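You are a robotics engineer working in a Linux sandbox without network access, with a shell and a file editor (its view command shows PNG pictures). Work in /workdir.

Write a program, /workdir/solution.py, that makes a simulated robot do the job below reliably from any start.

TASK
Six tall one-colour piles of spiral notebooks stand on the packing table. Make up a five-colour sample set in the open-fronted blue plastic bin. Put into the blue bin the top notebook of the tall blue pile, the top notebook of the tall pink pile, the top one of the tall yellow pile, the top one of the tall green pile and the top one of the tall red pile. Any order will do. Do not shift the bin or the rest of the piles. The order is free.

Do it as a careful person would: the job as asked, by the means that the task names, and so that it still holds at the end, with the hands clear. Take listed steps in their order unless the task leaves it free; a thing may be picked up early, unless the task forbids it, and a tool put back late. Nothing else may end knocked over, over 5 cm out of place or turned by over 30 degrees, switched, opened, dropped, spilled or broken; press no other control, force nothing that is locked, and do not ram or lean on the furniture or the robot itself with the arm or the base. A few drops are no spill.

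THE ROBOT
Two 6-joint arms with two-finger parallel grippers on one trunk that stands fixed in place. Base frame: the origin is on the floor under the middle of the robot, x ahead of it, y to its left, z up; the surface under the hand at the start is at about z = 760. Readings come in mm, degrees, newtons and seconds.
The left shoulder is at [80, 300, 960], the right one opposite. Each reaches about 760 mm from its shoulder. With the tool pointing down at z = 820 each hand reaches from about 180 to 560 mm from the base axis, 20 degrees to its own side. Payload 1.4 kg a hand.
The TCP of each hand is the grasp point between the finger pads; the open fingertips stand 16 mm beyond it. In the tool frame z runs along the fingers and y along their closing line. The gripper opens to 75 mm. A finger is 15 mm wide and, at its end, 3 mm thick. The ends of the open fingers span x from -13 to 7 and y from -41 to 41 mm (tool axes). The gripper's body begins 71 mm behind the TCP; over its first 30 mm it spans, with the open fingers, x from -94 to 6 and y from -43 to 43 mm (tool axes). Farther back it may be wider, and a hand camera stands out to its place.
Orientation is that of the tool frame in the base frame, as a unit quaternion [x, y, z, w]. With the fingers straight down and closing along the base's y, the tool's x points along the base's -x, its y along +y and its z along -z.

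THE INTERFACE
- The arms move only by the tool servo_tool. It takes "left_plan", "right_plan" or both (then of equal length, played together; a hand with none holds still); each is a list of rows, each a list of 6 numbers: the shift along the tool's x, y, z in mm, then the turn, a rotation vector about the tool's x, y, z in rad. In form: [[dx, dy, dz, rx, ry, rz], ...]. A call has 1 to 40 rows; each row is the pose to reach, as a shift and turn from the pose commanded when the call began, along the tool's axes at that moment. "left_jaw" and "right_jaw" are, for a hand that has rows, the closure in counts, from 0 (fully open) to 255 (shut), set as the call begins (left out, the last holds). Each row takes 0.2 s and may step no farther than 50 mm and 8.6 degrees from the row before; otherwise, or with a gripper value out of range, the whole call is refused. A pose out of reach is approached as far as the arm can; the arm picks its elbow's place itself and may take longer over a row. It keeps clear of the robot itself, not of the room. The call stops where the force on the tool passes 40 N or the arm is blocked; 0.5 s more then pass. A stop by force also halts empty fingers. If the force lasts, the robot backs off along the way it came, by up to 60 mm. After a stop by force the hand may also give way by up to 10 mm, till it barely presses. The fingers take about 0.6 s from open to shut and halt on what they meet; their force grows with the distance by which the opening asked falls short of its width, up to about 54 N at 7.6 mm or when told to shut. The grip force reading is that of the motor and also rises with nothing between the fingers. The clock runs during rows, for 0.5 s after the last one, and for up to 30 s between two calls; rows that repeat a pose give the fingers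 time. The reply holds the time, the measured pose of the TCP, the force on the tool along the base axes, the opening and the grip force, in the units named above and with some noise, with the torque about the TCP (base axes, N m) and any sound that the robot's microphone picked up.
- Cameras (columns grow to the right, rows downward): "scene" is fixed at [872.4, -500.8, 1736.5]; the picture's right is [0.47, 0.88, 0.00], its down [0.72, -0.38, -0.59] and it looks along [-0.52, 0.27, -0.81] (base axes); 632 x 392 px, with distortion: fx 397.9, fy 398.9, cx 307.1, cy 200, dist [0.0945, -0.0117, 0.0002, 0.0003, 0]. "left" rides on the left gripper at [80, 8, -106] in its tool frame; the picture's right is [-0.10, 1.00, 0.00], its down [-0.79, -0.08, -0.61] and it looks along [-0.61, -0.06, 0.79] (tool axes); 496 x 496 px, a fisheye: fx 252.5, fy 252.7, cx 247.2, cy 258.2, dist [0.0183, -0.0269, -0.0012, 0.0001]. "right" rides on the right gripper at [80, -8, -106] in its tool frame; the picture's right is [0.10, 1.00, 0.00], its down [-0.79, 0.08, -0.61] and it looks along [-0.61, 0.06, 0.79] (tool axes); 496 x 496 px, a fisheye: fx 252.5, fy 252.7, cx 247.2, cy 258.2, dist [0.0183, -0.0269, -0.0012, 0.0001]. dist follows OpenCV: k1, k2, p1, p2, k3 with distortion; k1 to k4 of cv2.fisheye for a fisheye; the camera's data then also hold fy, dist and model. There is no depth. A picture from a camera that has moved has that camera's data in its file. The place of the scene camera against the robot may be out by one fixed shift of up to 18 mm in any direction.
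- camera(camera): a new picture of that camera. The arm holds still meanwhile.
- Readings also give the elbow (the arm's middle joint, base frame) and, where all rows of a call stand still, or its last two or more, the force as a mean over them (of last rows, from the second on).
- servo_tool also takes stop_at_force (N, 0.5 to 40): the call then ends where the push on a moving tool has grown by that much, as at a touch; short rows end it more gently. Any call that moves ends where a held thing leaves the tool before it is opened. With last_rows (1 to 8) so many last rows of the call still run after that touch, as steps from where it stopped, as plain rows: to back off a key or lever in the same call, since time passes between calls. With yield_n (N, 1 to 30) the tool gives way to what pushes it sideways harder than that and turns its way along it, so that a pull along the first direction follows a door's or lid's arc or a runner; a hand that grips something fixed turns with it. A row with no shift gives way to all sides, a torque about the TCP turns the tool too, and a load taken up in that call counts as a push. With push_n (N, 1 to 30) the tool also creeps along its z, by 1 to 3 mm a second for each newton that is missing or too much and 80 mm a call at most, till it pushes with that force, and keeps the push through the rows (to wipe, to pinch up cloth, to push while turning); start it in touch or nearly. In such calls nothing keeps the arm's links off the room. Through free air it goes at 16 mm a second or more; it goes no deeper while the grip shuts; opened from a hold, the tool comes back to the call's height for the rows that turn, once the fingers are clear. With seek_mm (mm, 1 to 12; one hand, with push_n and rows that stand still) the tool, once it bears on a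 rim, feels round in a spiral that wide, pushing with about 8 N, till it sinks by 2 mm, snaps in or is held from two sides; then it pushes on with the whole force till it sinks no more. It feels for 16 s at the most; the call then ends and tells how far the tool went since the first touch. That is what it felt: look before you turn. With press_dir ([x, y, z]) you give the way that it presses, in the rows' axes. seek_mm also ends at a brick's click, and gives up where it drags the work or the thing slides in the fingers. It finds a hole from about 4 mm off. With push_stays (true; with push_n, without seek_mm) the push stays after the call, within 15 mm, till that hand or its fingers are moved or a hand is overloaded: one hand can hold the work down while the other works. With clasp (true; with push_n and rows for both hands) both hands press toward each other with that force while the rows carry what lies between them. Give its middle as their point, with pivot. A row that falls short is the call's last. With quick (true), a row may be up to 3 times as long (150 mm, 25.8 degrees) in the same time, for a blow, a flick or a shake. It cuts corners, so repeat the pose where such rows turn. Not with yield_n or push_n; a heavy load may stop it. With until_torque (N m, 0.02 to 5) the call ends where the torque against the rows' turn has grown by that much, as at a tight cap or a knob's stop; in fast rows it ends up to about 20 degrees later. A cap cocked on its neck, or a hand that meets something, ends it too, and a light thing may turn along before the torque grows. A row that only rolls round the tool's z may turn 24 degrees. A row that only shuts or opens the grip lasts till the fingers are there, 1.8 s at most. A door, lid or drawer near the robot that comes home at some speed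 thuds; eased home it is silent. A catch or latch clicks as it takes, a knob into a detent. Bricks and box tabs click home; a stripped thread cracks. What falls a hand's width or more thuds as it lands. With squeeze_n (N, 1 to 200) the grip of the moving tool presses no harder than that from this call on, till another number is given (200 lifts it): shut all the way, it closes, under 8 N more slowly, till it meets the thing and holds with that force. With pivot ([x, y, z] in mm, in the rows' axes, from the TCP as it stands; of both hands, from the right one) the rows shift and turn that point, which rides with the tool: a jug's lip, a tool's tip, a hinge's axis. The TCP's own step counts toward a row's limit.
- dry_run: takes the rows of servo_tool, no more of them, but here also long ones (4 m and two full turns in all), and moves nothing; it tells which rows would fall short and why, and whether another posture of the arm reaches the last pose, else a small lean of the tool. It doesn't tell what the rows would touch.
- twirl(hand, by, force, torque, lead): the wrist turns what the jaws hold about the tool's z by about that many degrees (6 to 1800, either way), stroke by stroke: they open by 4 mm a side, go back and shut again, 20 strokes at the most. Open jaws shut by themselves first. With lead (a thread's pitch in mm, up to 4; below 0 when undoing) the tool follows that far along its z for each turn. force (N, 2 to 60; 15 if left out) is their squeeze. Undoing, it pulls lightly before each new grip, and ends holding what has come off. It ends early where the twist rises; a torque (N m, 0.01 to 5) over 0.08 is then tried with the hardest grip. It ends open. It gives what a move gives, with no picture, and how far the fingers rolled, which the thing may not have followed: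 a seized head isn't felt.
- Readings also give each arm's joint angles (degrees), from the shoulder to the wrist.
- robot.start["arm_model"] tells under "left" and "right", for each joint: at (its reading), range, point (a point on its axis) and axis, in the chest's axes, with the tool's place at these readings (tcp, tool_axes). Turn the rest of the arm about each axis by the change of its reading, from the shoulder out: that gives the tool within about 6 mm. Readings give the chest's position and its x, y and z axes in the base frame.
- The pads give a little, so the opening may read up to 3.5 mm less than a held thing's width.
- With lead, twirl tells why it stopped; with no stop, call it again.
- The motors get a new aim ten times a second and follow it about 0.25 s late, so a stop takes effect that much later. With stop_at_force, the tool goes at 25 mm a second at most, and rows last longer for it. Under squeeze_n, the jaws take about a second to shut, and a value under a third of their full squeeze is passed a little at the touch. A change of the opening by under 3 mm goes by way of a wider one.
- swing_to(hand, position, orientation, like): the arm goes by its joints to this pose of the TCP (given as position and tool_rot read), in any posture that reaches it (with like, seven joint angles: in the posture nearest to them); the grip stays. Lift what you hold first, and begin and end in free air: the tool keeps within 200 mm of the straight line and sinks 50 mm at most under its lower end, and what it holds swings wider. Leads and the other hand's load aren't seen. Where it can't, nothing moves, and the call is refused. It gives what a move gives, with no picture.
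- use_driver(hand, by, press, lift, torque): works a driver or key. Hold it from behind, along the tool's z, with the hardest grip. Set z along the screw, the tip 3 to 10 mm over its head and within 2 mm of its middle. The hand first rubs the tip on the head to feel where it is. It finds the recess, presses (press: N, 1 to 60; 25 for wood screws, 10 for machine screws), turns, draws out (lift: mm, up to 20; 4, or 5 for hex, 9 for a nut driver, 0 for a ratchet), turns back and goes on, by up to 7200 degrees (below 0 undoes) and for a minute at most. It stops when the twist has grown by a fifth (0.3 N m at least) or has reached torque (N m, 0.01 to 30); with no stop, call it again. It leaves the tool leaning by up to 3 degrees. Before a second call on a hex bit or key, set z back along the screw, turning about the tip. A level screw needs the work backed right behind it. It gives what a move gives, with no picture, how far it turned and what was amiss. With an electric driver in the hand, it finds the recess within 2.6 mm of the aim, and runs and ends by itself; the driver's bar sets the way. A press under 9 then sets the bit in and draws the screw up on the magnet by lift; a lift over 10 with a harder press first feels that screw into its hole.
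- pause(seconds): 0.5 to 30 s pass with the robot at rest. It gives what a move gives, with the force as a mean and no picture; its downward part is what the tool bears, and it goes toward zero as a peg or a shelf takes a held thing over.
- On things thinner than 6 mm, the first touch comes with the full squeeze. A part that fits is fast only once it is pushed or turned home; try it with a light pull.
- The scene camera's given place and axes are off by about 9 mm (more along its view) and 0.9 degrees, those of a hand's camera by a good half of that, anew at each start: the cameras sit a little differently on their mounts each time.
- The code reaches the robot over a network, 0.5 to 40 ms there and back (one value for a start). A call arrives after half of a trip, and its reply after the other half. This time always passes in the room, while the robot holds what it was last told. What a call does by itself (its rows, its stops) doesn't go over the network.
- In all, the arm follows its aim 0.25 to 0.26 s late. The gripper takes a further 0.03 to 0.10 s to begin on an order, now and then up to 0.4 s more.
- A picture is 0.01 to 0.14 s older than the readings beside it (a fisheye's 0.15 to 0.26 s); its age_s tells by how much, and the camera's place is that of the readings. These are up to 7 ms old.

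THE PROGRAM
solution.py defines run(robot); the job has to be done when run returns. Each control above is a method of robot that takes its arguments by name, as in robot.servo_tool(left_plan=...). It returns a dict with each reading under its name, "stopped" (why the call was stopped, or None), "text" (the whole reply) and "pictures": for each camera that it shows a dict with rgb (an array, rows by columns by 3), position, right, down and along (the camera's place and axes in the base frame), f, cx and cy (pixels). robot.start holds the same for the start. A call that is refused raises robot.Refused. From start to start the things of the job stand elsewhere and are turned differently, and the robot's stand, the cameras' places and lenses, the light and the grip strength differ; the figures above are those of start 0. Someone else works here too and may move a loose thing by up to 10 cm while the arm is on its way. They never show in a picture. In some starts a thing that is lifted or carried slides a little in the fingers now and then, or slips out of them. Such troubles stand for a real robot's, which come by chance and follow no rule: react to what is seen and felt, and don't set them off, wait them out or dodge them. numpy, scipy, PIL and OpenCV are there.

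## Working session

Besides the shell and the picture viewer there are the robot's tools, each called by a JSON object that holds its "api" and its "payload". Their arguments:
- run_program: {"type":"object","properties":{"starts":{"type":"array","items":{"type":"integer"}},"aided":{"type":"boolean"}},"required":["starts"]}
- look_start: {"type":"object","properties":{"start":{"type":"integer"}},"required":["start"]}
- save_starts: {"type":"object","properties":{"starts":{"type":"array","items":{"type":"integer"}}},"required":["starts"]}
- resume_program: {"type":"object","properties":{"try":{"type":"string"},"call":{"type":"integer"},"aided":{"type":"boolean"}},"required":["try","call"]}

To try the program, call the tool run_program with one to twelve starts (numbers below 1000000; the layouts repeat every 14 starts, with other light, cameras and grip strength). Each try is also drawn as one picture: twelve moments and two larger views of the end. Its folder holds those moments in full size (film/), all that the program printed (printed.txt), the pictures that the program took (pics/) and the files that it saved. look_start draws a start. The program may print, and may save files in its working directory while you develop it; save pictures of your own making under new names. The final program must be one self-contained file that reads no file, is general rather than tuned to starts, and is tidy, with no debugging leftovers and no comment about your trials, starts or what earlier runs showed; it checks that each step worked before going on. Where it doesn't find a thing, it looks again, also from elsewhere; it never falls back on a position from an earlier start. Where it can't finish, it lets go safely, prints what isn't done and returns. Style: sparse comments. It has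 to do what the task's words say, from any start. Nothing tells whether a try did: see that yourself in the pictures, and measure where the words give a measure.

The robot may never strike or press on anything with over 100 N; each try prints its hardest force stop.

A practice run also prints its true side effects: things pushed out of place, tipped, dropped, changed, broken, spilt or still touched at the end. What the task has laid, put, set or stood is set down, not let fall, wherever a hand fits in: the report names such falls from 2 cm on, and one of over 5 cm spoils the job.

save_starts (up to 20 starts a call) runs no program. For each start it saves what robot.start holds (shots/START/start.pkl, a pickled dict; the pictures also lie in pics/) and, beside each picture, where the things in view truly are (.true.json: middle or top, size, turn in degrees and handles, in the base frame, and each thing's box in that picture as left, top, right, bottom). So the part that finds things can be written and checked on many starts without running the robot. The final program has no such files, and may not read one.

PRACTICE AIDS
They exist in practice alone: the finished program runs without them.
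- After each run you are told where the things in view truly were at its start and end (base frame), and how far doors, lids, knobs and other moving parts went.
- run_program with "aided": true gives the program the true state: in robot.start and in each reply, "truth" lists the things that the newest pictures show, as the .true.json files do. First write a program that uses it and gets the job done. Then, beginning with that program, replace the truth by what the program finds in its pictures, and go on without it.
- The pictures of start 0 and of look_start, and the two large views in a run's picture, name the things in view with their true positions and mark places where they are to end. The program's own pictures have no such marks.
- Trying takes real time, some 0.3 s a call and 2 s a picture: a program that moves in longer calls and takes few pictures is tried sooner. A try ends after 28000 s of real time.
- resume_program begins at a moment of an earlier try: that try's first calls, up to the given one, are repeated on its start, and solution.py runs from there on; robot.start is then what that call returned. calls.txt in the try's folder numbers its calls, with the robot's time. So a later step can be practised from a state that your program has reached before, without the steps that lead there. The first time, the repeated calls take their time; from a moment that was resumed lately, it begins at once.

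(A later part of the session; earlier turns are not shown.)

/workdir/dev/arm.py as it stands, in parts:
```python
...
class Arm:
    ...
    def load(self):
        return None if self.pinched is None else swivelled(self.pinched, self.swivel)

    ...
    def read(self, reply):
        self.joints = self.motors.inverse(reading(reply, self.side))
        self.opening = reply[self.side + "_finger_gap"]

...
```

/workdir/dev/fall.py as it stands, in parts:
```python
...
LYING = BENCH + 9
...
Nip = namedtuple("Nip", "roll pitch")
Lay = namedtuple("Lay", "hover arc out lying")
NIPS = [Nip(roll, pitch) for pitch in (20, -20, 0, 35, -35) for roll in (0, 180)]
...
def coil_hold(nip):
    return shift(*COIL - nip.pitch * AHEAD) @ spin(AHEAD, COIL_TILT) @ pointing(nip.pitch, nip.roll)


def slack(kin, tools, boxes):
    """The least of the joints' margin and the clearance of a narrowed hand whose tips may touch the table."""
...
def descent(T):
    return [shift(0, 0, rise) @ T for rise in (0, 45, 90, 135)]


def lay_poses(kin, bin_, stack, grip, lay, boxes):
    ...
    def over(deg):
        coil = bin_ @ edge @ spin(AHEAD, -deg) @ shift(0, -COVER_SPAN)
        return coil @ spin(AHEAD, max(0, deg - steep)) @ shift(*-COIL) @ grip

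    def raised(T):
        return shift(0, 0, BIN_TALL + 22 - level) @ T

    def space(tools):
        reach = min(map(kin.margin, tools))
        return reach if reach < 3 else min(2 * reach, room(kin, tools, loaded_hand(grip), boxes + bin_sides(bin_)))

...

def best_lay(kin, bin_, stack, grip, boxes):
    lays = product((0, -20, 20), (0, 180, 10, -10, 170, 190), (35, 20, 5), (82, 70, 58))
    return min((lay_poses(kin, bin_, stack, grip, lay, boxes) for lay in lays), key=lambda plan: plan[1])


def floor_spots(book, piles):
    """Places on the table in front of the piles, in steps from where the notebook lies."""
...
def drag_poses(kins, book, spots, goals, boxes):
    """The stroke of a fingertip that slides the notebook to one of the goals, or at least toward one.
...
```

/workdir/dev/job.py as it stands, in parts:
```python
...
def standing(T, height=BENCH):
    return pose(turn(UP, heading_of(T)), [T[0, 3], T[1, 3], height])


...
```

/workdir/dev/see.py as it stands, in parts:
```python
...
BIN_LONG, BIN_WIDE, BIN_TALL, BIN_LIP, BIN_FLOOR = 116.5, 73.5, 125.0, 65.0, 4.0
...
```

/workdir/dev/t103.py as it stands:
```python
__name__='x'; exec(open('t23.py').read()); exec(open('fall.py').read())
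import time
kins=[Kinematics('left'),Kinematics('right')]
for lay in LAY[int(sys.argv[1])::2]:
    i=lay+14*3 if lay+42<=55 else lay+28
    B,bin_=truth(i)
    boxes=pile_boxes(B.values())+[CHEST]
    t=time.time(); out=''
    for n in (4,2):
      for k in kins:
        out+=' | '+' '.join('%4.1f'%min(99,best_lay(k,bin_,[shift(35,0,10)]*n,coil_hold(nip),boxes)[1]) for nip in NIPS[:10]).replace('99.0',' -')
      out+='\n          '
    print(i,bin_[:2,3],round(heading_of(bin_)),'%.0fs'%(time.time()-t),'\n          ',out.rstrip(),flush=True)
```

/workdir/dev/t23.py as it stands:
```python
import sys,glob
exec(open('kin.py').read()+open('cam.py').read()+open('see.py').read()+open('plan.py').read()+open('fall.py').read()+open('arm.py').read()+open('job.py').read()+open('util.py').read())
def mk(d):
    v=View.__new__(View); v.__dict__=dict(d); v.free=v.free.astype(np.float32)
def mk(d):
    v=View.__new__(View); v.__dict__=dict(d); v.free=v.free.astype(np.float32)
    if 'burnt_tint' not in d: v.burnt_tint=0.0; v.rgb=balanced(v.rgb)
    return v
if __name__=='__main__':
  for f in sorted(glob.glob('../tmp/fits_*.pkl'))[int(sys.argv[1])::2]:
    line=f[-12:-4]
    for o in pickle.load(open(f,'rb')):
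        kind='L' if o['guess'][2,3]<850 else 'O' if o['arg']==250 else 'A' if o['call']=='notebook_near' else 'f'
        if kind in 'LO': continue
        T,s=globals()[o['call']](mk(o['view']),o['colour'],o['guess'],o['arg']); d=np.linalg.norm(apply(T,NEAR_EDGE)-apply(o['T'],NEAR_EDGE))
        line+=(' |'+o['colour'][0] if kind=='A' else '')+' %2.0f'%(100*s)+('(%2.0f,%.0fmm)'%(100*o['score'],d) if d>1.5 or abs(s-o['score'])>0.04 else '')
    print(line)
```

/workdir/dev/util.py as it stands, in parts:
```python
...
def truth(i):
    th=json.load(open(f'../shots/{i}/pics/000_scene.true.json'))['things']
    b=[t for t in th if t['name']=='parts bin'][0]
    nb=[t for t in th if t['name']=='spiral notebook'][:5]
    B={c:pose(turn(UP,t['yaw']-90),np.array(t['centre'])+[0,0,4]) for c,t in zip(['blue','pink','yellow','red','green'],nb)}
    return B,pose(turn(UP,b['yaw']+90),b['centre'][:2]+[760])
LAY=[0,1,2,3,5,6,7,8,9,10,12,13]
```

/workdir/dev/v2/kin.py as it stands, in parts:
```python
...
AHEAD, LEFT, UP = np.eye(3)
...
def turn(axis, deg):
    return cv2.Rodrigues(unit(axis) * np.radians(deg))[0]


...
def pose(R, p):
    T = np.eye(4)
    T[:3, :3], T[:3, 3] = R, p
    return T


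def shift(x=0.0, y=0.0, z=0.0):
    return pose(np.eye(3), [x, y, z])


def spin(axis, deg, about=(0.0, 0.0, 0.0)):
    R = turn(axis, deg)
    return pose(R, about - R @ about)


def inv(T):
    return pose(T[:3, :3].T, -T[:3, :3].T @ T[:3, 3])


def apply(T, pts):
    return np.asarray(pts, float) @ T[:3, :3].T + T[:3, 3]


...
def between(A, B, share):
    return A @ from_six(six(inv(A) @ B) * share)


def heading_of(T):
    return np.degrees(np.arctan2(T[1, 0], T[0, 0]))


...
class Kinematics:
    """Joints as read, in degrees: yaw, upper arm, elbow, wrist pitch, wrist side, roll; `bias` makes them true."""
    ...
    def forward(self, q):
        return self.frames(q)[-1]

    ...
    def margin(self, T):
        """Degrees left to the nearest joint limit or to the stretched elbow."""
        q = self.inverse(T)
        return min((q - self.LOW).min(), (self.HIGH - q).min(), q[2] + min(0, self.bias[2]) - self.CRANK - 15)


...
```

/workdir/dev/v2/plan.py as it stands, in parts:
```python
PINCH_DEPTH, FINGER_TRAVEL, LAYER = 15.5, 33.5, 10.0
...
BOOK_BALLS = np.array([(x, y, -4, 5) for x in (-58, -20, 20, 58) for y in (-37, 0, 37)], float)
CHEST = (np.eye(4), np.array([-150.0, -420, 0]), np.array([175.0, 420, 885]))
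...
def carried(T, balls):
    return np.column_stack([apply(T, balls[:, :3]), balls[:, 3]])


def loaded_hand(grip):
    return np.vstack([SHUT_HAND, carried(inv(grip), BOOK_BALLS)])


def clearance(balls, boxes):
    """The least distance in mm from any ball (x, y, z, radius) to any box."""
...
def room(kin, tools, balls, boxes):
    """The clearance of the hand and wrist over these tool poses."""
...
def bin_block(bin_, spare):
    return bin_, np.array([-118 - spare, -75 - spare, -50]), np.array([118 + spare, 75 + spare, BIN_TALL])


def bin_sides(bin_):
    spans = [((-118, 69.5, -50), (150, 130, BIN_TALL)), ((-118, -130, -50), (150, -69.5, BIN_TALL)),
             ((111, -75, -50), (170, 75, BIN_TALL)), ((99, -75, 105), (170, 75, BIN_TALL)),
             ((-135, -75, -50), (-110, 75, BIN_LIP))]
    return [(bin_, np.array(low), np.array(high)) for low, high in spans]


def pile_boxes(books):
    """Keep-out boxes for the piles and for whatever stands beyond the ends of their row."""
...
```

```bash
cd /workdir/runs; for s in 0 1 2; do echo == $s; grep -n "DROPPED" 037_start$s/notes.txt; awk '/^fallen/{f=1} f' 037_start$s/notes.txt | cut -c1-190 | head -90; done
```

```text
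== 0
21:DROPPED blue 11 0.00
48:DROPPED pink 6 0.00
fallen 1 0.00 None
fallen -1 0.51 [ 529.  -283.5  764.    -0.6   15.8 -167.1]
fallen -1 0.84 [ 477.3 -270.1  786.    -7.4   -5.7  -37.1]
  true [400.0, -328.0, 765.0] 4.00 179
  true [388.0, -337.0, 777.0] 60.00 176
  true [472.0, -287.0, 771.0] 50.00 174
  true [411.0, 50.0, 779.0] 16.00 177
  true [402.0, 44.0, 769.0] 13.00 179
nip choice ('right', Nip(roll=0, pitch=20)) 10.01
fallen -1 0.81 [ 465.2 -301.2  773.5   -6.9    3.5  -42.5]
   bias [-2.4  0.8  0.3  2.  -1.6  0.8] [  7.6 -32.4   3.8  -7.4   1.   -5.7] [ 463.9 -300.6  772.8   -6.8    3.4  -42.5]
nip choice ('right', Nip(roll=0, pitch=20)) 10.01
fallen -1 0.82 [ 463.7 -304.4  773.2   -6.9    3.4  -42.6]
   bias [-2.4  0.5  0.8  1.6 -1.7  0.9] [ 1.3 -3.1 -0.7 -0.  -0.1 -0.1] [ 462.7 -303.9  772.5   -6.9    3.3  -42.6]
close 0.81 [-2.9  1.1 -0.4  0.   0.1  0. ]
close 0.81 [-4.7  1.2  0.5  0.1  0.   0.2]
nipped 10.60 [-1.7  3.6  4.7 -1.7 -1.1 -0.3]
gap 10.30
  true nipped [467.0, -285.0, 902.0] 166 [884.0, 921.0] [ 2.5 39.6 49.2]
lay 5 301.86 164.90
   way 0.68 0.68 0.96
bin 0.68 [ 0.4 -3.7  7.8  1.3 -0.8 -0.5]
   bias [-2.5  0.4  1.1  1.5 -1.8  0.9] [ 0.   0.   7.1  1.2 -0.7  0. ]
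lay 5 21.59 10.32
  true hover [415.0, 2.0, 956.0] 103 [914.0, 998.0] [-7.6 26.5 48.8]
  true laid [455.0, 15.0, 822.0] 123 [782.0, 861.0] [-8.6 24.7 48.3]
!! 538.10 heard thud
   way 0.68 0.72 0.93
bin 0.68 [-2.5  0.   3.4  0.5  0.9  1.3]
   bias [-2.5  0.4  1.2  1.5 -1.8  0.8] [ 0.   0.   2.9  0.4  0.9 -0. ]
area 87.36
fallen -1 0.87 [ 376.5 -357.6  778.2   -5.7    3.4  -33.2]
  true [400.0, -328.0, 765.0] 4.00 179
  true [387.0, -339.0, 777.0] 59.00 176
  true [452.0, 13.0, 786.0] -159.00 177
  true [411.0, 50.0, 779.0] 16.00 177
  true [402.0, 44.0, 769.0] 13.00 179
nip choice ('right', Nip(roll=0, pitch=20)) 10.77
fallen -1 0.86 [ 371.7 -350.3  772.4   -4.6    3.   -33.8]
   bias [-2.5  0.1  1.7  1.2 -1.8  0.9] [-8.8  3.7  2.7 -5.2  1.5 -0.5] [ 371.2 -349.7  771.7   -4.6    2.9  -33.8]
close 0.86 [-2.6  2.3  1.6  0.2  0.   0.2]
close 0.86 [-2.2  1.   1.7  0.1  0.1  0. ]
nipped 10.10 [-1.4  2.9  5.  -2.4 -0.3 -0.3]
gap 9.90
lay 5 366.93 150.42
   way 0.66 0.65 0.93
bin 0.66 [-0.2  0.2  7.1  2.   0.4 -1. ]
   bias [-2.6  0.1  1.8  1.2 -1.9  0.8] [ 0.   0.   6.5  1.9  0.4 -0. ]
lay 5 20.48 2.08
  true hover [394.0, 1.0, 957.0] 107 [914.0, 1000.0] [-13.2  27.4  48.1]
  true laid [440.0, 18.0, 835.0] 125 [795.0, 875.0] [-13.9  25.7  47.7]
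!! 592.10 heard thud
   way 0.76 0.69 1.00
bin 0.76 [ 0.7  0.3  4.6  2.6 -0.1 -0.3]
   bias [-2.6  0.1  1.9  1.2 -2.   0.8] [ 0.   0.   4.1  2.5 -0.1  0. ]
area 98.56
fallen -1 0.91 [ 401.7 -340.1  767.7   -2.2    0.7  -87. ]
  true [403.0, -326.0, 765.0] 5.00 179
  true [448.0, 26.0, 797.0] -159.00 179
  true [452.0, 13.0, 786.0] -160.00 177
  true [411.0, 50.0, 779.0] 16.00 177
  true [402.0, 44.0, 769.0] 13.00 179
nip choice ('right', Nip(roll=0, pitch=20)) 7.55
fallen -1 0.88 [ 387.9 -341.8  765.1   -3.1    0.1  -88.3]
   bias [-2.6  0.3  1.6  1.2 -2.   1. ] [  0.9 -12.3  -2.9  -2.   -1.8  -1.4] [ 389.4 -341.7  766.1   -3.     0.   -88.4]
close 0.88 [-3.7 -2.5  1.7  0.1  0.2  0.4]
close 0.89 [-2.5 -2.3  2.5  0.1  0.2 -0. ]
!! STOP 623.60 stopped in row 2 (right hand): the force on the tool passed its limit at 40 N (the readings are from after the stop); the commanded pose is now the measured one
SETBACK blue the right arm stopped in row 2 (right hand): the force on the tool passed its limit at 40 N (the readings are from after the stop); the commanded pose is now the measured one
nip choice ('right', Nip(roll=0, pitch=0)) 9.40
fallen -1 0.88 [ 390.1 -339.9  763.5   -3.2    0.8  -88.3]
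   bias [-2.7  0.5  1.3  1.3 -2.1  1. ] [ 4.8  6.8 -5.7 -0.8  0.1 -0.4] [ 391.3 -340.2  764.5   -3.1    0.9  -88.4]
close 0.86 [-3.6 -1.5  0.5  0.3 -0.3  0.1]
close 0.85 [-2.8 -1.6  1.6  0.2  0.   0. ]
!! STOP 641.00 stopped in row 2 (right hand): the force on the tool passed its limit at 40 N (the readings are from after the stop); the commanded pose is now the measured one
SETBACK blue the right arm stopped in row 2 (right hand): the force on the tool passed its limit at 40 N (the readings are from after the stop); the commanded pose is now the measured one
nip choice ('right', Nip(roll=180, pitch=0)) 9.04
fallen -1 0.87 [ 391.1 -337.7  768.1   -2.1    2.4  -87.3]
   bias [-2.7  0.5  1.3  1.2 -2.1  1. ] [ 4.   3.1  1.7 -0.8  1.9  1. ] [ 391.4 -337.7  768.3   -2.1    2.4  -87.3]
close 0.82 [-1.6 -2.3  1.4  0.3 -0.5  0. ]
close 0.80 [-1.1 -2.9  0.1  0.7  0.1  0.2]
nipped 11.20 [ 1.3 -6.7  4.9  2.1  0.5 -0.2]
gap 11.20
!! 674.20 heard thud
!! STOP 674.20 stopped in row 9 (right hand): the held thing left the tool; the commanded pose is now the measured one
SETBACK blue the right arm stopped in row 9 (right hand): the held thing left the tool; the commanded pose is now the measured one
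fallen 1 0.00 None
fallen -1 0.94 [ 391.1 -321.2  754.3   -0.7    4.   -85.8]
  true [388.0, -328.0, 765.0] 5.00 179
  true [448.0, 26.0, 797.0] -159.00 179
== 1
50:DROPPED pink 9 0.00
141:DROPPED red 12 0.00
fallen 1 0.81 [462.5  15.2 752.5  -0.2   0.3  -7.3]
  true [303.0, -74.0, 769.0] 175.00 1
  true [640.0, 49.0, 765.0] 172.00 179
  true [302.0, -76.0, 780.0] 173.00 4
  true [470.0, 5.0, 765.0] 82.00 1
  true [321.0, -163.0, 787.0] 9.00 14
nip choice None inf
SETBACK red no hand gets at the coil
nip choice None inf
SETBACK red no hand gets at the coil
nip choice None inf
SETBACK red no hand gets at the coil
nip choice None inf
SETBACK red no hand gets at the coil
nip choice None inf
SETBACK red no hand gets at the coil
nip choice None inf
SETBACK red no hand gets at the coil
fallen -1 0.91 [639.5  50.9 759.1  -0.3  -0.9  80.4]
  true [303.0, -74.0, 769.0] 175.00 1
  true [640.0, 49.0, 765.0] 172.00 179
  true [302.0, -76.0, 780.0] 173.00 4
  true [470.0, 5.0, 765.0] 82.00 1
  true [321.0, -163.0, 787.0] 9.00 14
nip choice None inf
SETBACK pink no hand gets at the coil
nip choice None inf
SETBACK pink no hand gets at the coil
nip choice None inf
SETBACK pink no hand gets at the coil
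nip choice None inf
SETBACK pink no hand gets at the coil
nip choice None inf
SETBACK pink no hand gets at the coil
nip choice None inf
SETBACK pink no hand gets at the coil
wall 527.37 [358.2741012573242, 88.55042672157288] 76.98
== 2
48:DROPPED pink 3 0.00
105:DROPPED green 10 0.00
fallen 1 0.00 None
fallen -1 0.95 [ 468.5 -374.2  820.2   -5.7   -2.1  -63.7]
  true [512.0, -59.0, 769.0] 34.00 1
  true [406.0, -351.0, 765.0] 21.00 179
  true [528.0, -47.0, 779.0] 42.00 3
  true [543.0, -43.0, 795.0] 35.00 9
  true [493.0, 18.0, 787.0] 31.00 5
nip choice None inf
SETBACK pink no hand gets at the coil
nip choice None inf
SETBACK pink no hand gets at the coil
nip choice None inf
SETBACK pink no hand gets at the coil
nip choice None inf
SETBACK pink no hand gets at the coil
nip choice None inf
SETBACK pink no hand gets at the coil
nip choice None inf
SETBACK pink no hand gets at the coil
wall 444.33 [303.35686779022217, 77.9805588722229] 59.41
```

View /workdir/runs/037_start0/film.png

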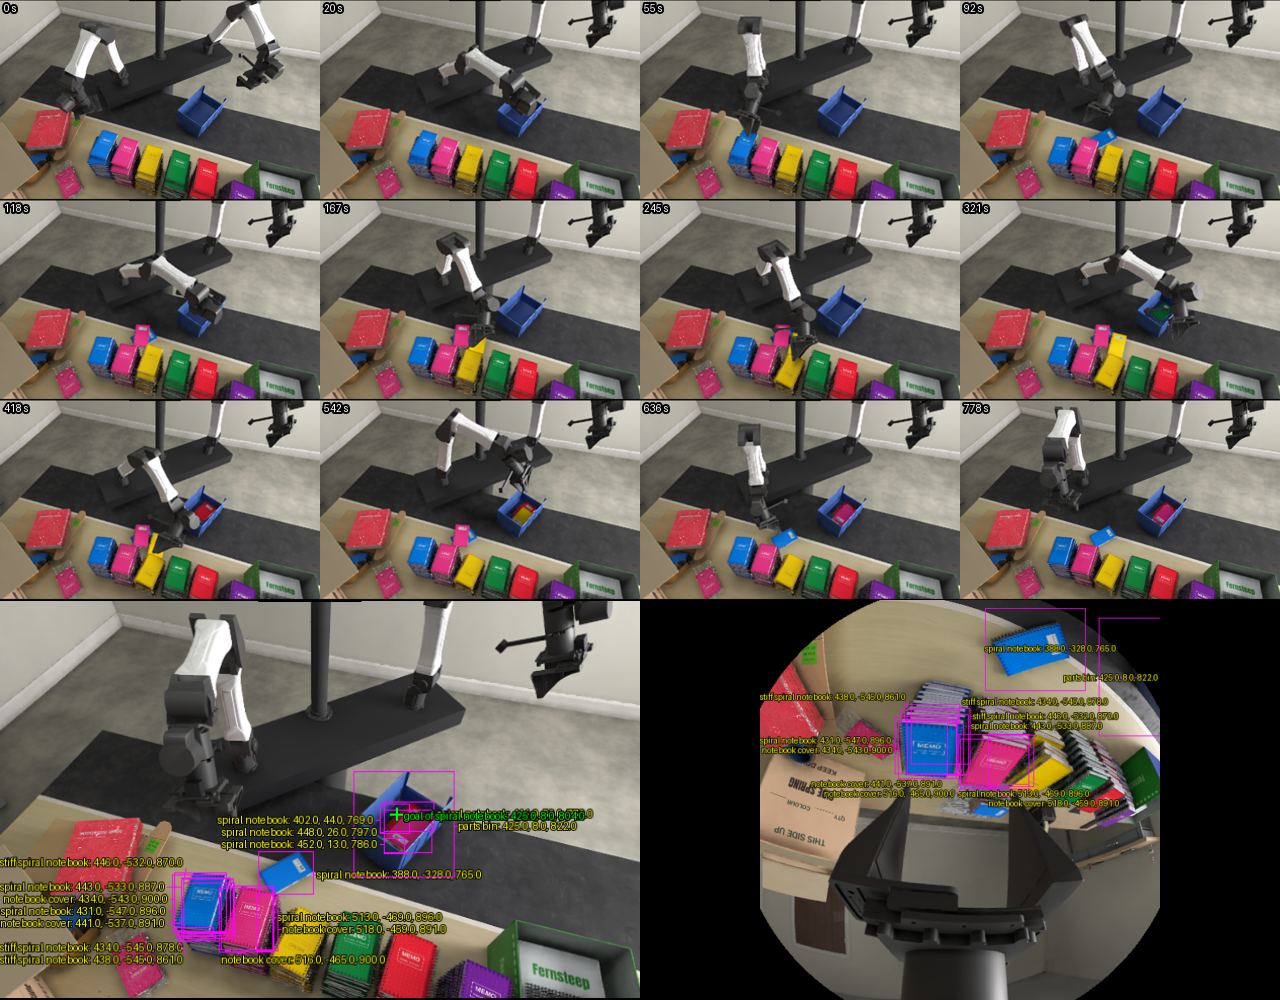

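```bash
cd /workdir/dev; sed -n 50,75p ../runs/037_start0/notes.txt | cut -c1-170; cat > t105.py <<'E'
__name__='x'; exec(open('t23.py').read())
L=pickle.load(open('../runs/%s/log.pkl'%sys.argv[1],'rb')); t0,t1=float(sys.argv[2]),float(sys.argv[3])
for n,(k,r) in enumerate(L):
    if k=='start' or not t0<=r['t']<=t1: continue
    if k=='look': print(n,r['t'],'look',[(u['centre'],u['yaw'],u['tilt']) for u in r.get('truth',[]) if u['name']=='spiral notebook' and u['centre'][2]<768]); continue
    s=r['side']; kin=Kinematics(s)
    print(n,r['t'],len(r['order'][s+'_plan']),r['order'].get(s+'_jaw'),np.array(r[s+'_position']),'aim-now',(kin.forward(r['aim'])-kin.forward(r['joints']))[:3,3],'F',np.array(r[s+'_ft_force']),'gap',r[s+'_finger_gap'],r[s+'_grip_force'],'STOP' if r['stopped'] else '')
E
python3 t105.py 037_start0 612 675
```

```text
   way 0.89 0.82 0.52
bin 0.89 [ 13.7 -49.1   6.3  -0.8  -1.9  -7. ]
   bias [-2.4  0.2  0.3  2.  -1.4  0.7] [ 0.   0.   4.4 -0.6 -1.6 -0. ]
area 0.00
   way 0.90 0.83 0.59
bin 0.90 [-0.1 13.4  9.2  0.8 -0.7  0.4]
   bias [-2.5  0.6  0.2  2.1 -1.6  0.7] [ 0.   0.   7.4  0.6 -0.6  0. ]
area 0.00
   way 0.85 0.75 0.69
bin 0.85 [-0.6 -3.7  6.5  0.2  0.1  1. ]
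   bias [-2.6  0.8  0.1  2.  -1.6  0.6] [ 0.   0.   5.1  0.2  0.1 -0. ]
area 0.00
SETBACK pink the notebook does not show in the bin
choose right (-1, 25, 10) 9.88
above yellow right (-1, 25, 10) 0.81 [ 2.7  0.3 -5.4  0.7 -2.4  1.2]
   bias [-2.6  0.9 -0.1  2.2 -1.6  0.5] [ 2.9  0.3 -5.1  0.5 -2.4  1.2] [ 554.7 -386.9  906.9]
sight 0.84 [-4.3 -0.8 -2.4  0.8  1.2 -0.2]
before [ 2.3 -0.5 -0.2  0.3  0.5 -0.4]
sight 0.84 [ 0.3  0.1 -0.1 -0.1  0.1  0.1]
edge [1.8 1.  0.7 0.1 0.3 0.3]
sight 0.80 [ 0.1  0.5 -0.2 -0.1 -0.2 -0.2]
under [ 0.2  0.7 -0.4] [-0.5 -0.8  0.8 -0.1 -0.2  0.4]
gap 7.70
SETBACK yellow the notebook has left the fingers
choose right (-1, 25, 10) 9.88
above yellow right (-1, 25, 10) 0.65 [18.3  3.9 -9.6 -0.5 -1.9  0.7]Traceback (most recent call last):
  File "/workdir/dev/t105.py", line 4, in <module>
    if k=='start' or not t0<=r['t']<=t1: continue
                             ~^^^^^
KeyError: 't'
```

```bash
cd /workdir/dev; python3 - <<'E'
s=open('t105.py').read()
s=s.replace("    if k=='start' or not t0<=r['t']<=t1: continue","    if k!='look': t=r['t']\n    if k=='start' or not t0<=t<=t1: continue").replace("print(n,r['t'],'look'","print(n,'look'")
open('t105.py','w').write(s)
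E
python3 t105.py 037_start0 612 675; echo; python3 t105.py 037_start0 125 150;  sed -n 75,100p ../runs/037_start0/notes.txt | cut -c1-150
```

```text
230 613.2 27 None [ 370.3 -314.8  933.8] aim-now [ 0.6 -0.9  1. ] F [5.2 2.3 0.9] gap 74.8 0.1 
231 look [([403.0, -326.0, 765.0], 5.0, 179)]
232 615.8 3 180 [ 370.3 -315.   933.6] aim-now [ 0.6 -0.7  1.2] F [ 2.  -0.5  0.4] gap 21.7 0.0 
233 617.3 5 None [ 358.1 -313.8  869.5] aim-now [-0.6  0.1 -2.7] F [ 0.6 -1.1 -1.3] gap 21.7 0.1 
234 look [([403.0, -326.0, 765.0], 5.0, 179)]
235 619.1 4 None [ 356.4 -311.7  824.3] aim-now [-0.5  0.9 -1.5] F [-0.8 -1.1  2.3] gap 21.7 0.1 
236 look [([403.0, -326.0, 765.0], 5.0, 179)]
237 621.0 4 None [ 355.4 -308.2  800.9] aim-now [-0.5  0.5 -0.9] F [-0.7 -1.6  2.3] gap 21.7 0.1 
238 622.8 6 None [ 355.7 -309.4  791.6] aim-now [ -0.4   0.2 -10. ] F [-17.6   1.4  28.9] gap 21.4 0.1 
239 623.6 3 194 [ 355.9 -310.2  792.5] aim-now [0. 0. 0.] F [1.1 1.7 0. ] gap 17.4 0.0 STOP
240 626.5 10 None [ 352.7 -309.4  925.2] aim-now [ 1.4 -1.5  5.8] F [ 0.   0.1 -2.7] gap 17.4 0.1 
241 628.2 4 0 [ 352.6 -309.4  926.1] aim-now [ 1.5 -1.5  4.9] F [ 1.3  0.6 -2.3] gap 74.6 0.1 
242 630.1 7 None [ 352.  -339.7  928.4] aim-now [ 1.3 -1.6  3. ] F [-1.2  2.  -0.1] gap 74.6 0.1 
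243 look [([405.0, -326.0, 765.0], 4.0, 179)]
244 632.9 3 180 [ 352.  -340.3  928.7] aim-now [ 1.3 -1.   2.7] F [-1.3  2.5  0.2] gap 21.7 0.0 
245 634.4 5 None [ 359.8 -342.1  865. ] aim-now [ 0.5 -1.5 -0.7] F [-0.2  0.4  1.5] gap 21.7 0.0 
246 look [([405.0, -326.0, 765.0], 4.0, 179)]
247 636.3 4 None [ 359.9 -341.8  818.3] aim-now [ 0.1  0.1 -0.7] F [-1.5 -1.3  2.2] gap 21.7 0.1 
248 look [([405.0, -326.0, 765.0], 4.0, 179)]
249 638.5 5 None [ 358.5 -337.5  793.2] aim-now [ 0.1 -0.2 -0. ] F [-0.1 -1.9  2.9] gap 21.7 0.0 
250 640.2 6 None [ 358.7 -338.2  783.1] aim-now [ 0.3 -0.2 -7.7] F [-11.6  -3.2  22.1] gap 21.6 0.0 
251 641.0 3 194 [ 358.2 -338.3  783.4] aim-now [0. 0. 0.] F [ 0.5 -0.5  2.2] gap 17.6 0.1 STOP
252 643.8 10 None [ 358.  -337.5  918.3] aim-now [ 1.5 -1.7  5.6] F [-0.8 -0.3 -1.5] gap 17.6 0.1 
253 645.8 4 0 [ 358.4 -338.   919. ] aim-now [ 1.1 -1.2  4.9] F [ 0.7 -0.5 -2. ] gap 75.0 0.1 

53 130.6 32 None [ 472.4 -303.4 1012.8] aim-now [-1.4 -2.7  4.2] F [ 3.3  2.6 -0.3] gap 74.8 0.1 
54 look [([400.0, -328.0, 765.0], 4.0, 179)]
55 133.2 6 None [ 485.9 -316.7  935.3] aim-now [-0.2 -1.3 -4.8] F [-0.3  0.5  2.2] gap 74.8 0.0 
56 look [([400.0, -328.0, 765.0], 4.0, 179)]
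57 134.9 3 None [ 496.  -327.3  933.4] aim-now [ 2.6  0.1 -2.4] F [-4.  -0.5  0.2] gap 74.8 0.0 
58 look [([400.0, -328.0, 765.0], 4.0, 179)]
59 136.8 4 None [ 511.8 -340.8  935.5] aim-now [ 2.6 -0.5 -1.7] F [-3.3  0.4  1. ] gap 74.8 0.0 
60 look [([400.0, -328.0, 765.0], 4.0, 179)]
61 139.2 6 None [ 509.3 -342.2  971.3] aim-now [ 2.  -0.5  8.8] F [-0.9  0.5 -4. ] gap 74.9 0.8 
62 140.9 4 255 [ 509.4 -341.8  971.5] aim-now [ 1.9 -0.9  8.6] F [-0.7 -0.2 -0.2] gap 7.7 53.9 
63 143.1 8 None [ 468.5 -298.4 1026.7] aim-now [-0.9  0.5  6.9] F [ 0.2 -0.8 -1.8] gap 0.0 39.9 
64 look [([400.0, -328.0, 765.0], 4.0, 179)]
65 145.8 4 0 [ 468.1 -298.3 1028.8] aim-now [-0.5  0.4  4.8] F [ 0.8  0.  -0.9] gap 75.0 0.0 
66 146.9 3 None [ 477.  -305.8 1028.2] aim-now [ 1.9 -1.3 -0.4] F [-6.4 -2.6 -1.6] gap 75.0 0.1 
67 look [([400.0, -328.0, 765.0], 4.0, 179)]
above yellow right (-1, 25, 10) 0.65 [18.3  3.9 -9.6 -0.5 -1.9  0.7]
   bias [-2.5  0.8 -0.1  2.2 -1.5  0.6] [17.9  4.2 -9.  -0.4 -2.   0.7] [ 569.6 -397.6  897.9]
WEAK 0.68 [-4.1  0.6 -0.8  1.3  0.6  0.2]
sight 0.69 [-3.8  1.1 -1.   1.4  0.7  0.3]
before [ 0.9 -2.6  1.3 -0.4 -0.1  0.3]
WEAK 0.68 [ 0.2 -0.4  0.1 -0.1 -0.2 -0.3]
sight 0.70 [ 18.3  24.9 -17.9   7.2   4.4   9.7]
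edge [ 0.8  2.1  0.5 -0.2  0.1 -0.5]
WEAK 0.50 [ 7.2  9.6  5.1 -1.2 -3.6 -5.9]
sight 0.66 [12.3 17.2  1.   0.2 -2.4 -3.5]
edge [ 0.4  1.   0.9 -0.6 -0.   0.1]
WEAK 0.62 [ 8.2 -0.2  1.8 -1.2 -2.2 -9.6]
sight 0.63 [-13.9 -28.3  18.1  -7.3  -2.8 -15.6]
SETBACK yellow lost sight of the notebook
choose right (-1, 25, 10) 9.88
above green right (-1, 25, 10) 0.79 [ 3.2  6.2 14.5 -4.7 -2.4  1.4]
   bias [-2.6  0.8  0.2  1.8 -1.7  0.9] [ 3.5  6.5 13.  -4.3 -2.3  1.3] [ 642.3 -298.4  925. ]
sight 0.83 [ 0.7 -2.8 -1.   0.3  1.  -0. ]
before [-1.2 -1.3 -0.6 -0.3  0.2  0.1]
sight 0.80 [-0.3  1.4  0.1  0.1 -0.1  0.2]
edge [ 0.2  1.4  2.  -0.7 -0.2  0. ]
sight 0.79 [-0.3 -0.6 -0.2 -0.1 -0.  -0.1]
under [-0.3 -0.6 -0.3] [ 0.9  0.2  1.6  0.   0.1 -0.3]
gap 7.80
  true away [625.0, -245.0, 1000.0] 26 [965.0, 1035.0] [-22.7   5.4  69.5]
(-1, 0, 58, -1, 0) 2Traceback (most recent call last):
  File "/workdir/dev/t105.py", line 7, in <module>
    s=r['side']; kin=Kinematics(s)
      ~^^^^^^^^
KeyError: 'side'
```

```bash
cd /workdir/dev; cat ../runs/036_start157/printed.txt | cut -c1-230 | head -18; cat > t106.py <<'E'
__name__='x'; exec(open('t23.py').read())
kins=[Kinematics('left'),Kinematics('right')]
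for i,book,n in ((1,(470,5,-8),3),(1,(640,49,82),3),(2,(406,-351,-69),4)):
    B,bin_=truth(i+42); boxes=pile_boxes(B.values())+[CHEST]
    book=pose(turn(UP,book[2]),[book[0],book[1],769])
    print(i,bin_[:2,3],heading_of(bin_),[B[c][:2,3] for c in ('blue','red')])
    for k in kins:
        print('  reach',[round(min(k.margin(T) for T in descent(book@coil_hold(nip)))) for nip in NIPS])
        print('  slack',[round(slack(k,descent(book@coil_hold(nip)),boxes+[bin_block(bin_,0)])) for nip in NIPS])
        print('  lay  ',[round(min(99,best_lay(k,bin_,[shift(35,0,10)]*n,coil_hold(nip),boxes)[1])) for nip in NIPS])
print(NIPS)
E
python3 t106.py
```

```text
(36, 20, 0, 8) 0.87 [ 0.6 -0.1] 5N g21.4; [ 0.2 -1.2] 4N g17.2; [-0.3 -1.5] 3N g14.5; [ 1.2 -0.9] gap 10.5 | 10.1 [173]
(36, 35, -40, 8) 0.92 [0.9 0.2] 6N g21.8; [ 1.1 -1.1] 6N g17.6; [ 0.2 -1.2] 4N g13.7; [ 0.9 -0.7] gap 10.3 | 9.7 [174]
(42, 20, 0, 8) 0.85 [0.6 1.6] 5N g21.6; [0.  0.6] 6N g17.4; [-0.1 -0.4] 5N g14.3; [ 0.3 -0.7] gap 10.5 | 10.5 [177]
(42, 35, -40, 8) 0.92 [1.9 1.6] 7N g21.8; [1.2 0.4] 7N g17.4; [-0.9 -0.6] 4N g14.7; [0.6 0.1] gap 9.2 | 9.2 [176]
(30, 20, 0, 8) 0.83 [-0.2 -0.5] 5N g21.6; [-0.6 -0.9] 4N g17.6; [ 0.3 -0.6] 4N g14.3; [-1.1 -1.1] gap 0.0 | 0.0 [179]
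(30, 35, -40, 8) 0.91 [-0.1 -0.9] 6N g22.3; [-0.2 -1.9] 5N g18.3; [-0.4 -0.8] 4N g14.3; [ 0.3 -0.5] gap 10.9 | 10.9 [178]
down: the left arm stopped in row 6 (left hand): the held thing left the tool; the commanded pose is now the measured one
Setback('the left arm stopped in row 2 (left hand): the force on the tool passed its limit at 40 N (the readings are from after the stop); the commanded pose is now the measured one')
1 [ 321. -118.] -90.00000000000001 [array([ 715., -175.]), array([719., 272.])]
  reach [-16, -16, -37, -41, -27, -31, -11, -22, -44, -48]
  slack [-30, -31, -53, -59, -30, -36, -22, -43, -68, -74]
  lay   [99, 99, 99, 8, 99, 99, 10, 99, 99, 8]
  reach [58, -9, -15, -43, 42, -22, 43, -2, -24, -60]
  slack [-76, -17, -11, -85, -42, -43, -67, -4, -30, -120]
  lay   [7, 99, 11, 99, 7, 10, 99, 99, 99, 99]
1 [ 321. -118.] -90.00000000000001 [array([ 715., -175.]), array([719., 272.])]
  reach [-39, -38, -34, -33, -36, -35, -43, -42, -34, -33]
  slack [-60, -58, -48, -48, -53, -51, -68, -65, -47, -47]
  lay   [99, 99, 99, 8, 99, 99, 10, 99, 99, 8]
  reach [-23, -25, -38, -40, -31, -33, -17, -19, -44, -46]
  slack [-30, -30, -58, -62, -43, -46, -30, -30, -70, -74]
  lay   [7, 99, 11, 99, 7, 10, 99, 99, 99, 99]
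2 [492. -18.] -55.0 [array([ 417., -594.]), array([ 736., -281.])]
  reach [-15, -52, -24, -42, -15, -56, -15, -40, -36, -40]
  slack [-30, -103, -30, -84, -30, -112, -30, -80, -56, -69]
  lay   [99, 99, 99, 99, 99, 99, 7, 99, 99, 6]
  reach [12, 6, 38, -30, 32, -4, 4, 9, 13, -53]
  slack [23, 12, -40, -61, 37, -7, 8, -19, -80, -105]
  lay   [99, 99, 99, 99, 99, 99, 99, 99, 99, 99]
[Nip(roll=0, pitch=20), Nip(roll=180, pitch=20), Nip(roll=0, pitch=-20), Nip(roll=180, pitch=-20), Nip(roll=0, pitch=0), Nip(roll=180, pitch=0), Nip(roll=0, pitch=35), Nip(roll=180, pitch=35), Nip(roll=0, pitch=-35), Nip(roll=180, pitch=-35)]
```

```bash
cd /workdir/dev; python3 - <<'E'
s=open('fall.py').read()
old=s[s.index('    def raised(T):'):s.index('def best_lay(')]
new='''    def space(*tools):
        reach = min(map(kin.margin, tools))
        return reach if reach < 3 else min(2 * reach, room(kin, tools, loaded_hand(grip), boxes + bin_sides(bin_)))

    hover, angles = shift(0, 0, BIN_TALL + 22 - level) @ over(90), [90, 80, 70, 60]
    least = space(hover, between(hover, over(90), 0.5), *map(over, angles))
    if least < 7:
        return None, np.inf
    while angles[-1] > 20 and space(over(angles[-1] - 10)) > 10:
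        angles.append(angles[-1] - 10)
    cost = 0.002 * angles[-1] ** 2 + 0.5 * max(0, 16 - least) + 0.03 * (abs(along) + abs(aside - 35) - 2 * (steep - 90))
    return Lay(hover, [over(deg) for deg in angles], edge @ shift(0, -41, LAYER)), cost


'''
s=s.replace(old,new).replace('"hover arc out lying"','"hover arc lying"')
open('fall.py','w').write(s)
E
sed -i 's/; exec(open(.fall.py.).read())//' t103.py; (python3 t103.py 0 > ../tmp/a.txt & python3 t103.py 1 > ../tmp/b.txt; wait); cat ../tmp/a.txt ../tmp/b.txt
```

```text
42 [425.   8.] -69 7s 
            |  -  -  -  5.5  -  9.0  6.5  -  -  5.5 |  5.5  -  9.6  8.6  6.6  5.5  8.4  - 13.5  -
           |  -  -  -  7.7  - 12.5  8.4  -  -  8.4 |  7.7  - 12.2 11.0  7.7  8.4  -  -  -  -
44 [492. -18.] -55 7s 
            |  -  -  -  5.5  -  -  6.5  -  -  5.5 |  7.2  -  8.4  7.2  7.0  7.2 10.6  -  9.9  8.4
           |  -  -  -  7.7  -  -  8.4  -  -  8.4 |  9.9  - 10.6  7.7  7.7 10.1  -  - 12.6 10.6
47 [434. 160.] 1 6s 
            |  5.5  -  -  8.4  5.7  -  5.5  -  -  5.5 |  -  -  9.2  8.7  -  -  -  - 12.7  7.0
           |  7.7  -  -  8.4  9.0  -  8.4  -  -  8.4 |  -  - 12.2  9.9  -  -  -  -  -  8.4
49 [457. 362.] -170 5s 
            |  5.5  -  -  5.5  -  -  8.4  -  -  8.4 |  -  -  -  -  -  -  -  -  -  -
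           |  7.7  -  -  7.7  -  -  -  -  -  - |  -  -  -  -  -  -  -  -  -  -
51 [392.  56.] -95 6s 
            |  -  -  7.4  5.5  7.0  5.5  -  -  8.8  5.5 |  5.5  -  -  -  8.4  -  8.4  -  - 11.8
           |  -  - 10.6  7.7  9.5  8.4  -  - 11.8  8.4 |  7.7  -  -  -  9.6  -  -  -  -  -
54 [ 374. -140.] -83 6s 
            |  -  -  -  6.5  -  - 12.7  -  -  5.5 |  5.5  -  7.4  7.2  5.5  5.5  8.4  -  9.3  -
           |  -  -  -  7.7  -  - 12.7  -  -  8.4 |  7.7  - 10.6 11.0  7.7  8.4  -  -  -  -
43 [ 321. -118.] -90 6s 
            |  -  -  -  5.5  -  9.2  8.4  -  -  5.5 |  5.5  -  7.4  -  5.5  8.8  8.6  -  - 12.7
           |  -  -  -  7.7  - 12.5  8.4  -  -  8.4 |  7.7  - 12.5  -  7.7 10.1  -  -  -  -
45 [399.  61.] -23 7s 
            |  5.5  -  -  6.5  7.3  -  5.5  -  -  5.5 |  8.6  -  7.4  6.5  6.6  7.2  -  -  8.8  5.5
           |  7.7  -  -  7.7 13.0  -  8.4  -  -  8.4 | 11.0  - 10.6  7.7  7.7  8.4  -  - 11.8  8.4
48 [418. 184.] 57 6s 
            |  5.5  7.4  -  6.8  5.5  5.5  5.5  8.8  -  - |  -  -  -  -  -  -  6.0  -  -  6.5
           |  7.7 10.6  - 11.0  8.4  7.7  8.4 11.8  -  - |  -  -  -  -  -  -  9.2  -  -  9.9
50 [390.  99.] 45 7s 
            |  5.5  7.4  -  6.8  5.5  5.5  5.5  8.8  -  - | 10.2  -  -  6.5  -  -  5.5  -  -  5.5
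           |  7.7 10.6  - 11.0  8.4  7.7  8.4 11.8  -  - |  -  -  -  9.4  -  -  8.4  -  -  8.4
52 [ 344. -140.] -161 7s 
            |  6.5  - 11.0  8.6  8.4  7.0 10.6  -  -  9.8 |  5.5  -  -  5.5  -  7.3 10.6  -  - 10.5
           |  7.7  -  - 10.7  9.8  8.4  -  -  - 13.4 |  7.7  -  -  7.7  -  9.6  -  -  -  -
55 [530. -47.] -43 5s 
            |  -  -  -  -  -  -  6.5  -  -  5.5 |  9.2  -  7.7  7.2  7.2  9.2  -  -  8.8  7.0
           |  -  -  -  -  -  -  9.9  -  -  8.4 | 11.0  - 10.6  7.7  9.8 10.8  -  - 11.8  8.4
```

```bash
cd /workdir/dev; cat > t107.py <<'E'
__name__='x'; exec(open('t23.py').read())
import time
kins=[Kinematics('left'),Kinematics('right')]
rng=np.random.default_rng(int(sys.argv[1]))
tot={}
for lay in LAY[int(sys.argv[1])::2]:
    i=lay+42
    B,bin_=truth(i); boxes=pile_boxes(B.values())+[CHEST]; all_=boxes+[bin_block(bin_,0)]
    ok=[(k,nip) for k in kins for nip in NIPS if best_lay(k,bin_,[shift(35,0,10)]*4,coil_hold(nip),boxes)[0]]
    def ready(book,need): return any(slack(k,descent(book@coil_hold(nip)),all_)>need for k,nip in ok)
    line=''; t=time.time()
    for n in range(8):
        c=list(B)[n%5]
        while True:
            h=rng.normal(0,25)+180*(rng.random()<0.2) if rng.random()<0.75 else rng.uniform(0,360)
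            book=standing(B[c]@shift(-rng.uniform(80,250),rng.normal(0,50))@spin(UP,h),LYING)
            if clearance(carried(book,BOOK_BALLS),[(T,np.array([-45,-45,-300]),np.array([100,55,2])) for T in B.values()]+[bin_block(bin_,0),CHEST])>0: break
        res='loop'; b0=book
        for k in range(4):
            if ready(book,6): res=str(k); break
            spots=floor_spots(book,list(B.values()))
            goals=[s for s in spots if ready(shift(*s)@book,14)]
            d=drag_poses(kins,book,spots,goals,all_)
            if d is None: res='nogoal' if not goals else 'nodrag%d'%k; break
            book=shift(*d[3])@book
        tot[res]=tot.get(res,0)+1
        line+=' '+res+('' if len(res)==1 else '(%s %.0f,%.0f,%.0f x%.0f)'%(c[0],*b0[:2,3],(h+180)%360-180,apply(inv(B[c]),b0[:3,3])[0]))
    print(i,'%.0fs'%(time.time()-t),line,flush=True)
print(tot)
E
(python3 t107.py 0 > ../tmp/a.txt & python3 t107.py 1 > ../tmp/b.txt; wait); cat ../tmp/a.txt ../tmp/b.txt
```

```text
42 4s  1 nodrag0(p 322,-305,149 x-227) 1 nodrag0(r 627,-112,6 x-146) 0 nogoal(b 345,-344,129 x-177) 0 0
44 4s  1 1 1 1 0 0 1 0
47 7s  1 nodrag0(p 566,-35,15 x-204) 1 1 1 loop(b 632,-37,13 x-133) 1 nogoal(y 654,194,114 x-111)
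49 3s  0 1 nodrag0(y 546,95,35 x-169) nodrag0(r 620,491,25 x-99) 0 1 0 1
51 5s  0 1 1 1 1 1 0 2
54 7s  2 1 1 0 0 2 2 1
{'1': 23, 'nodrag0': 5, '0': 13, 'nogoal': 2, 'loop': 1, '2': 4}
43 3s  1 1 0 0 0 1 1 0
45 3s  1 0 1 0 0 1 nodrag0(p 592,-14,-25 x-128) 0
48 3s  1 0 nodrag0(y 574,136,49 x-141) nogoal(r 512,404,103 x-207) 1 0 1 0
50 5s  1 1 1 0 1 0 1 1
52 8s  2 0 nodrag0(y 438,-289,-29 x-151) 1 1 1 nodrag0(p 327,-285,53 x-237) 3
55 2s  1 0 0 nodrag0(r 705,-168,-38 x-151) 1 0 0 0
{'1': 21, '0': 19, 'nodrag0': 5, 'nogoal': 1, '2': 1, '3': 1}
```

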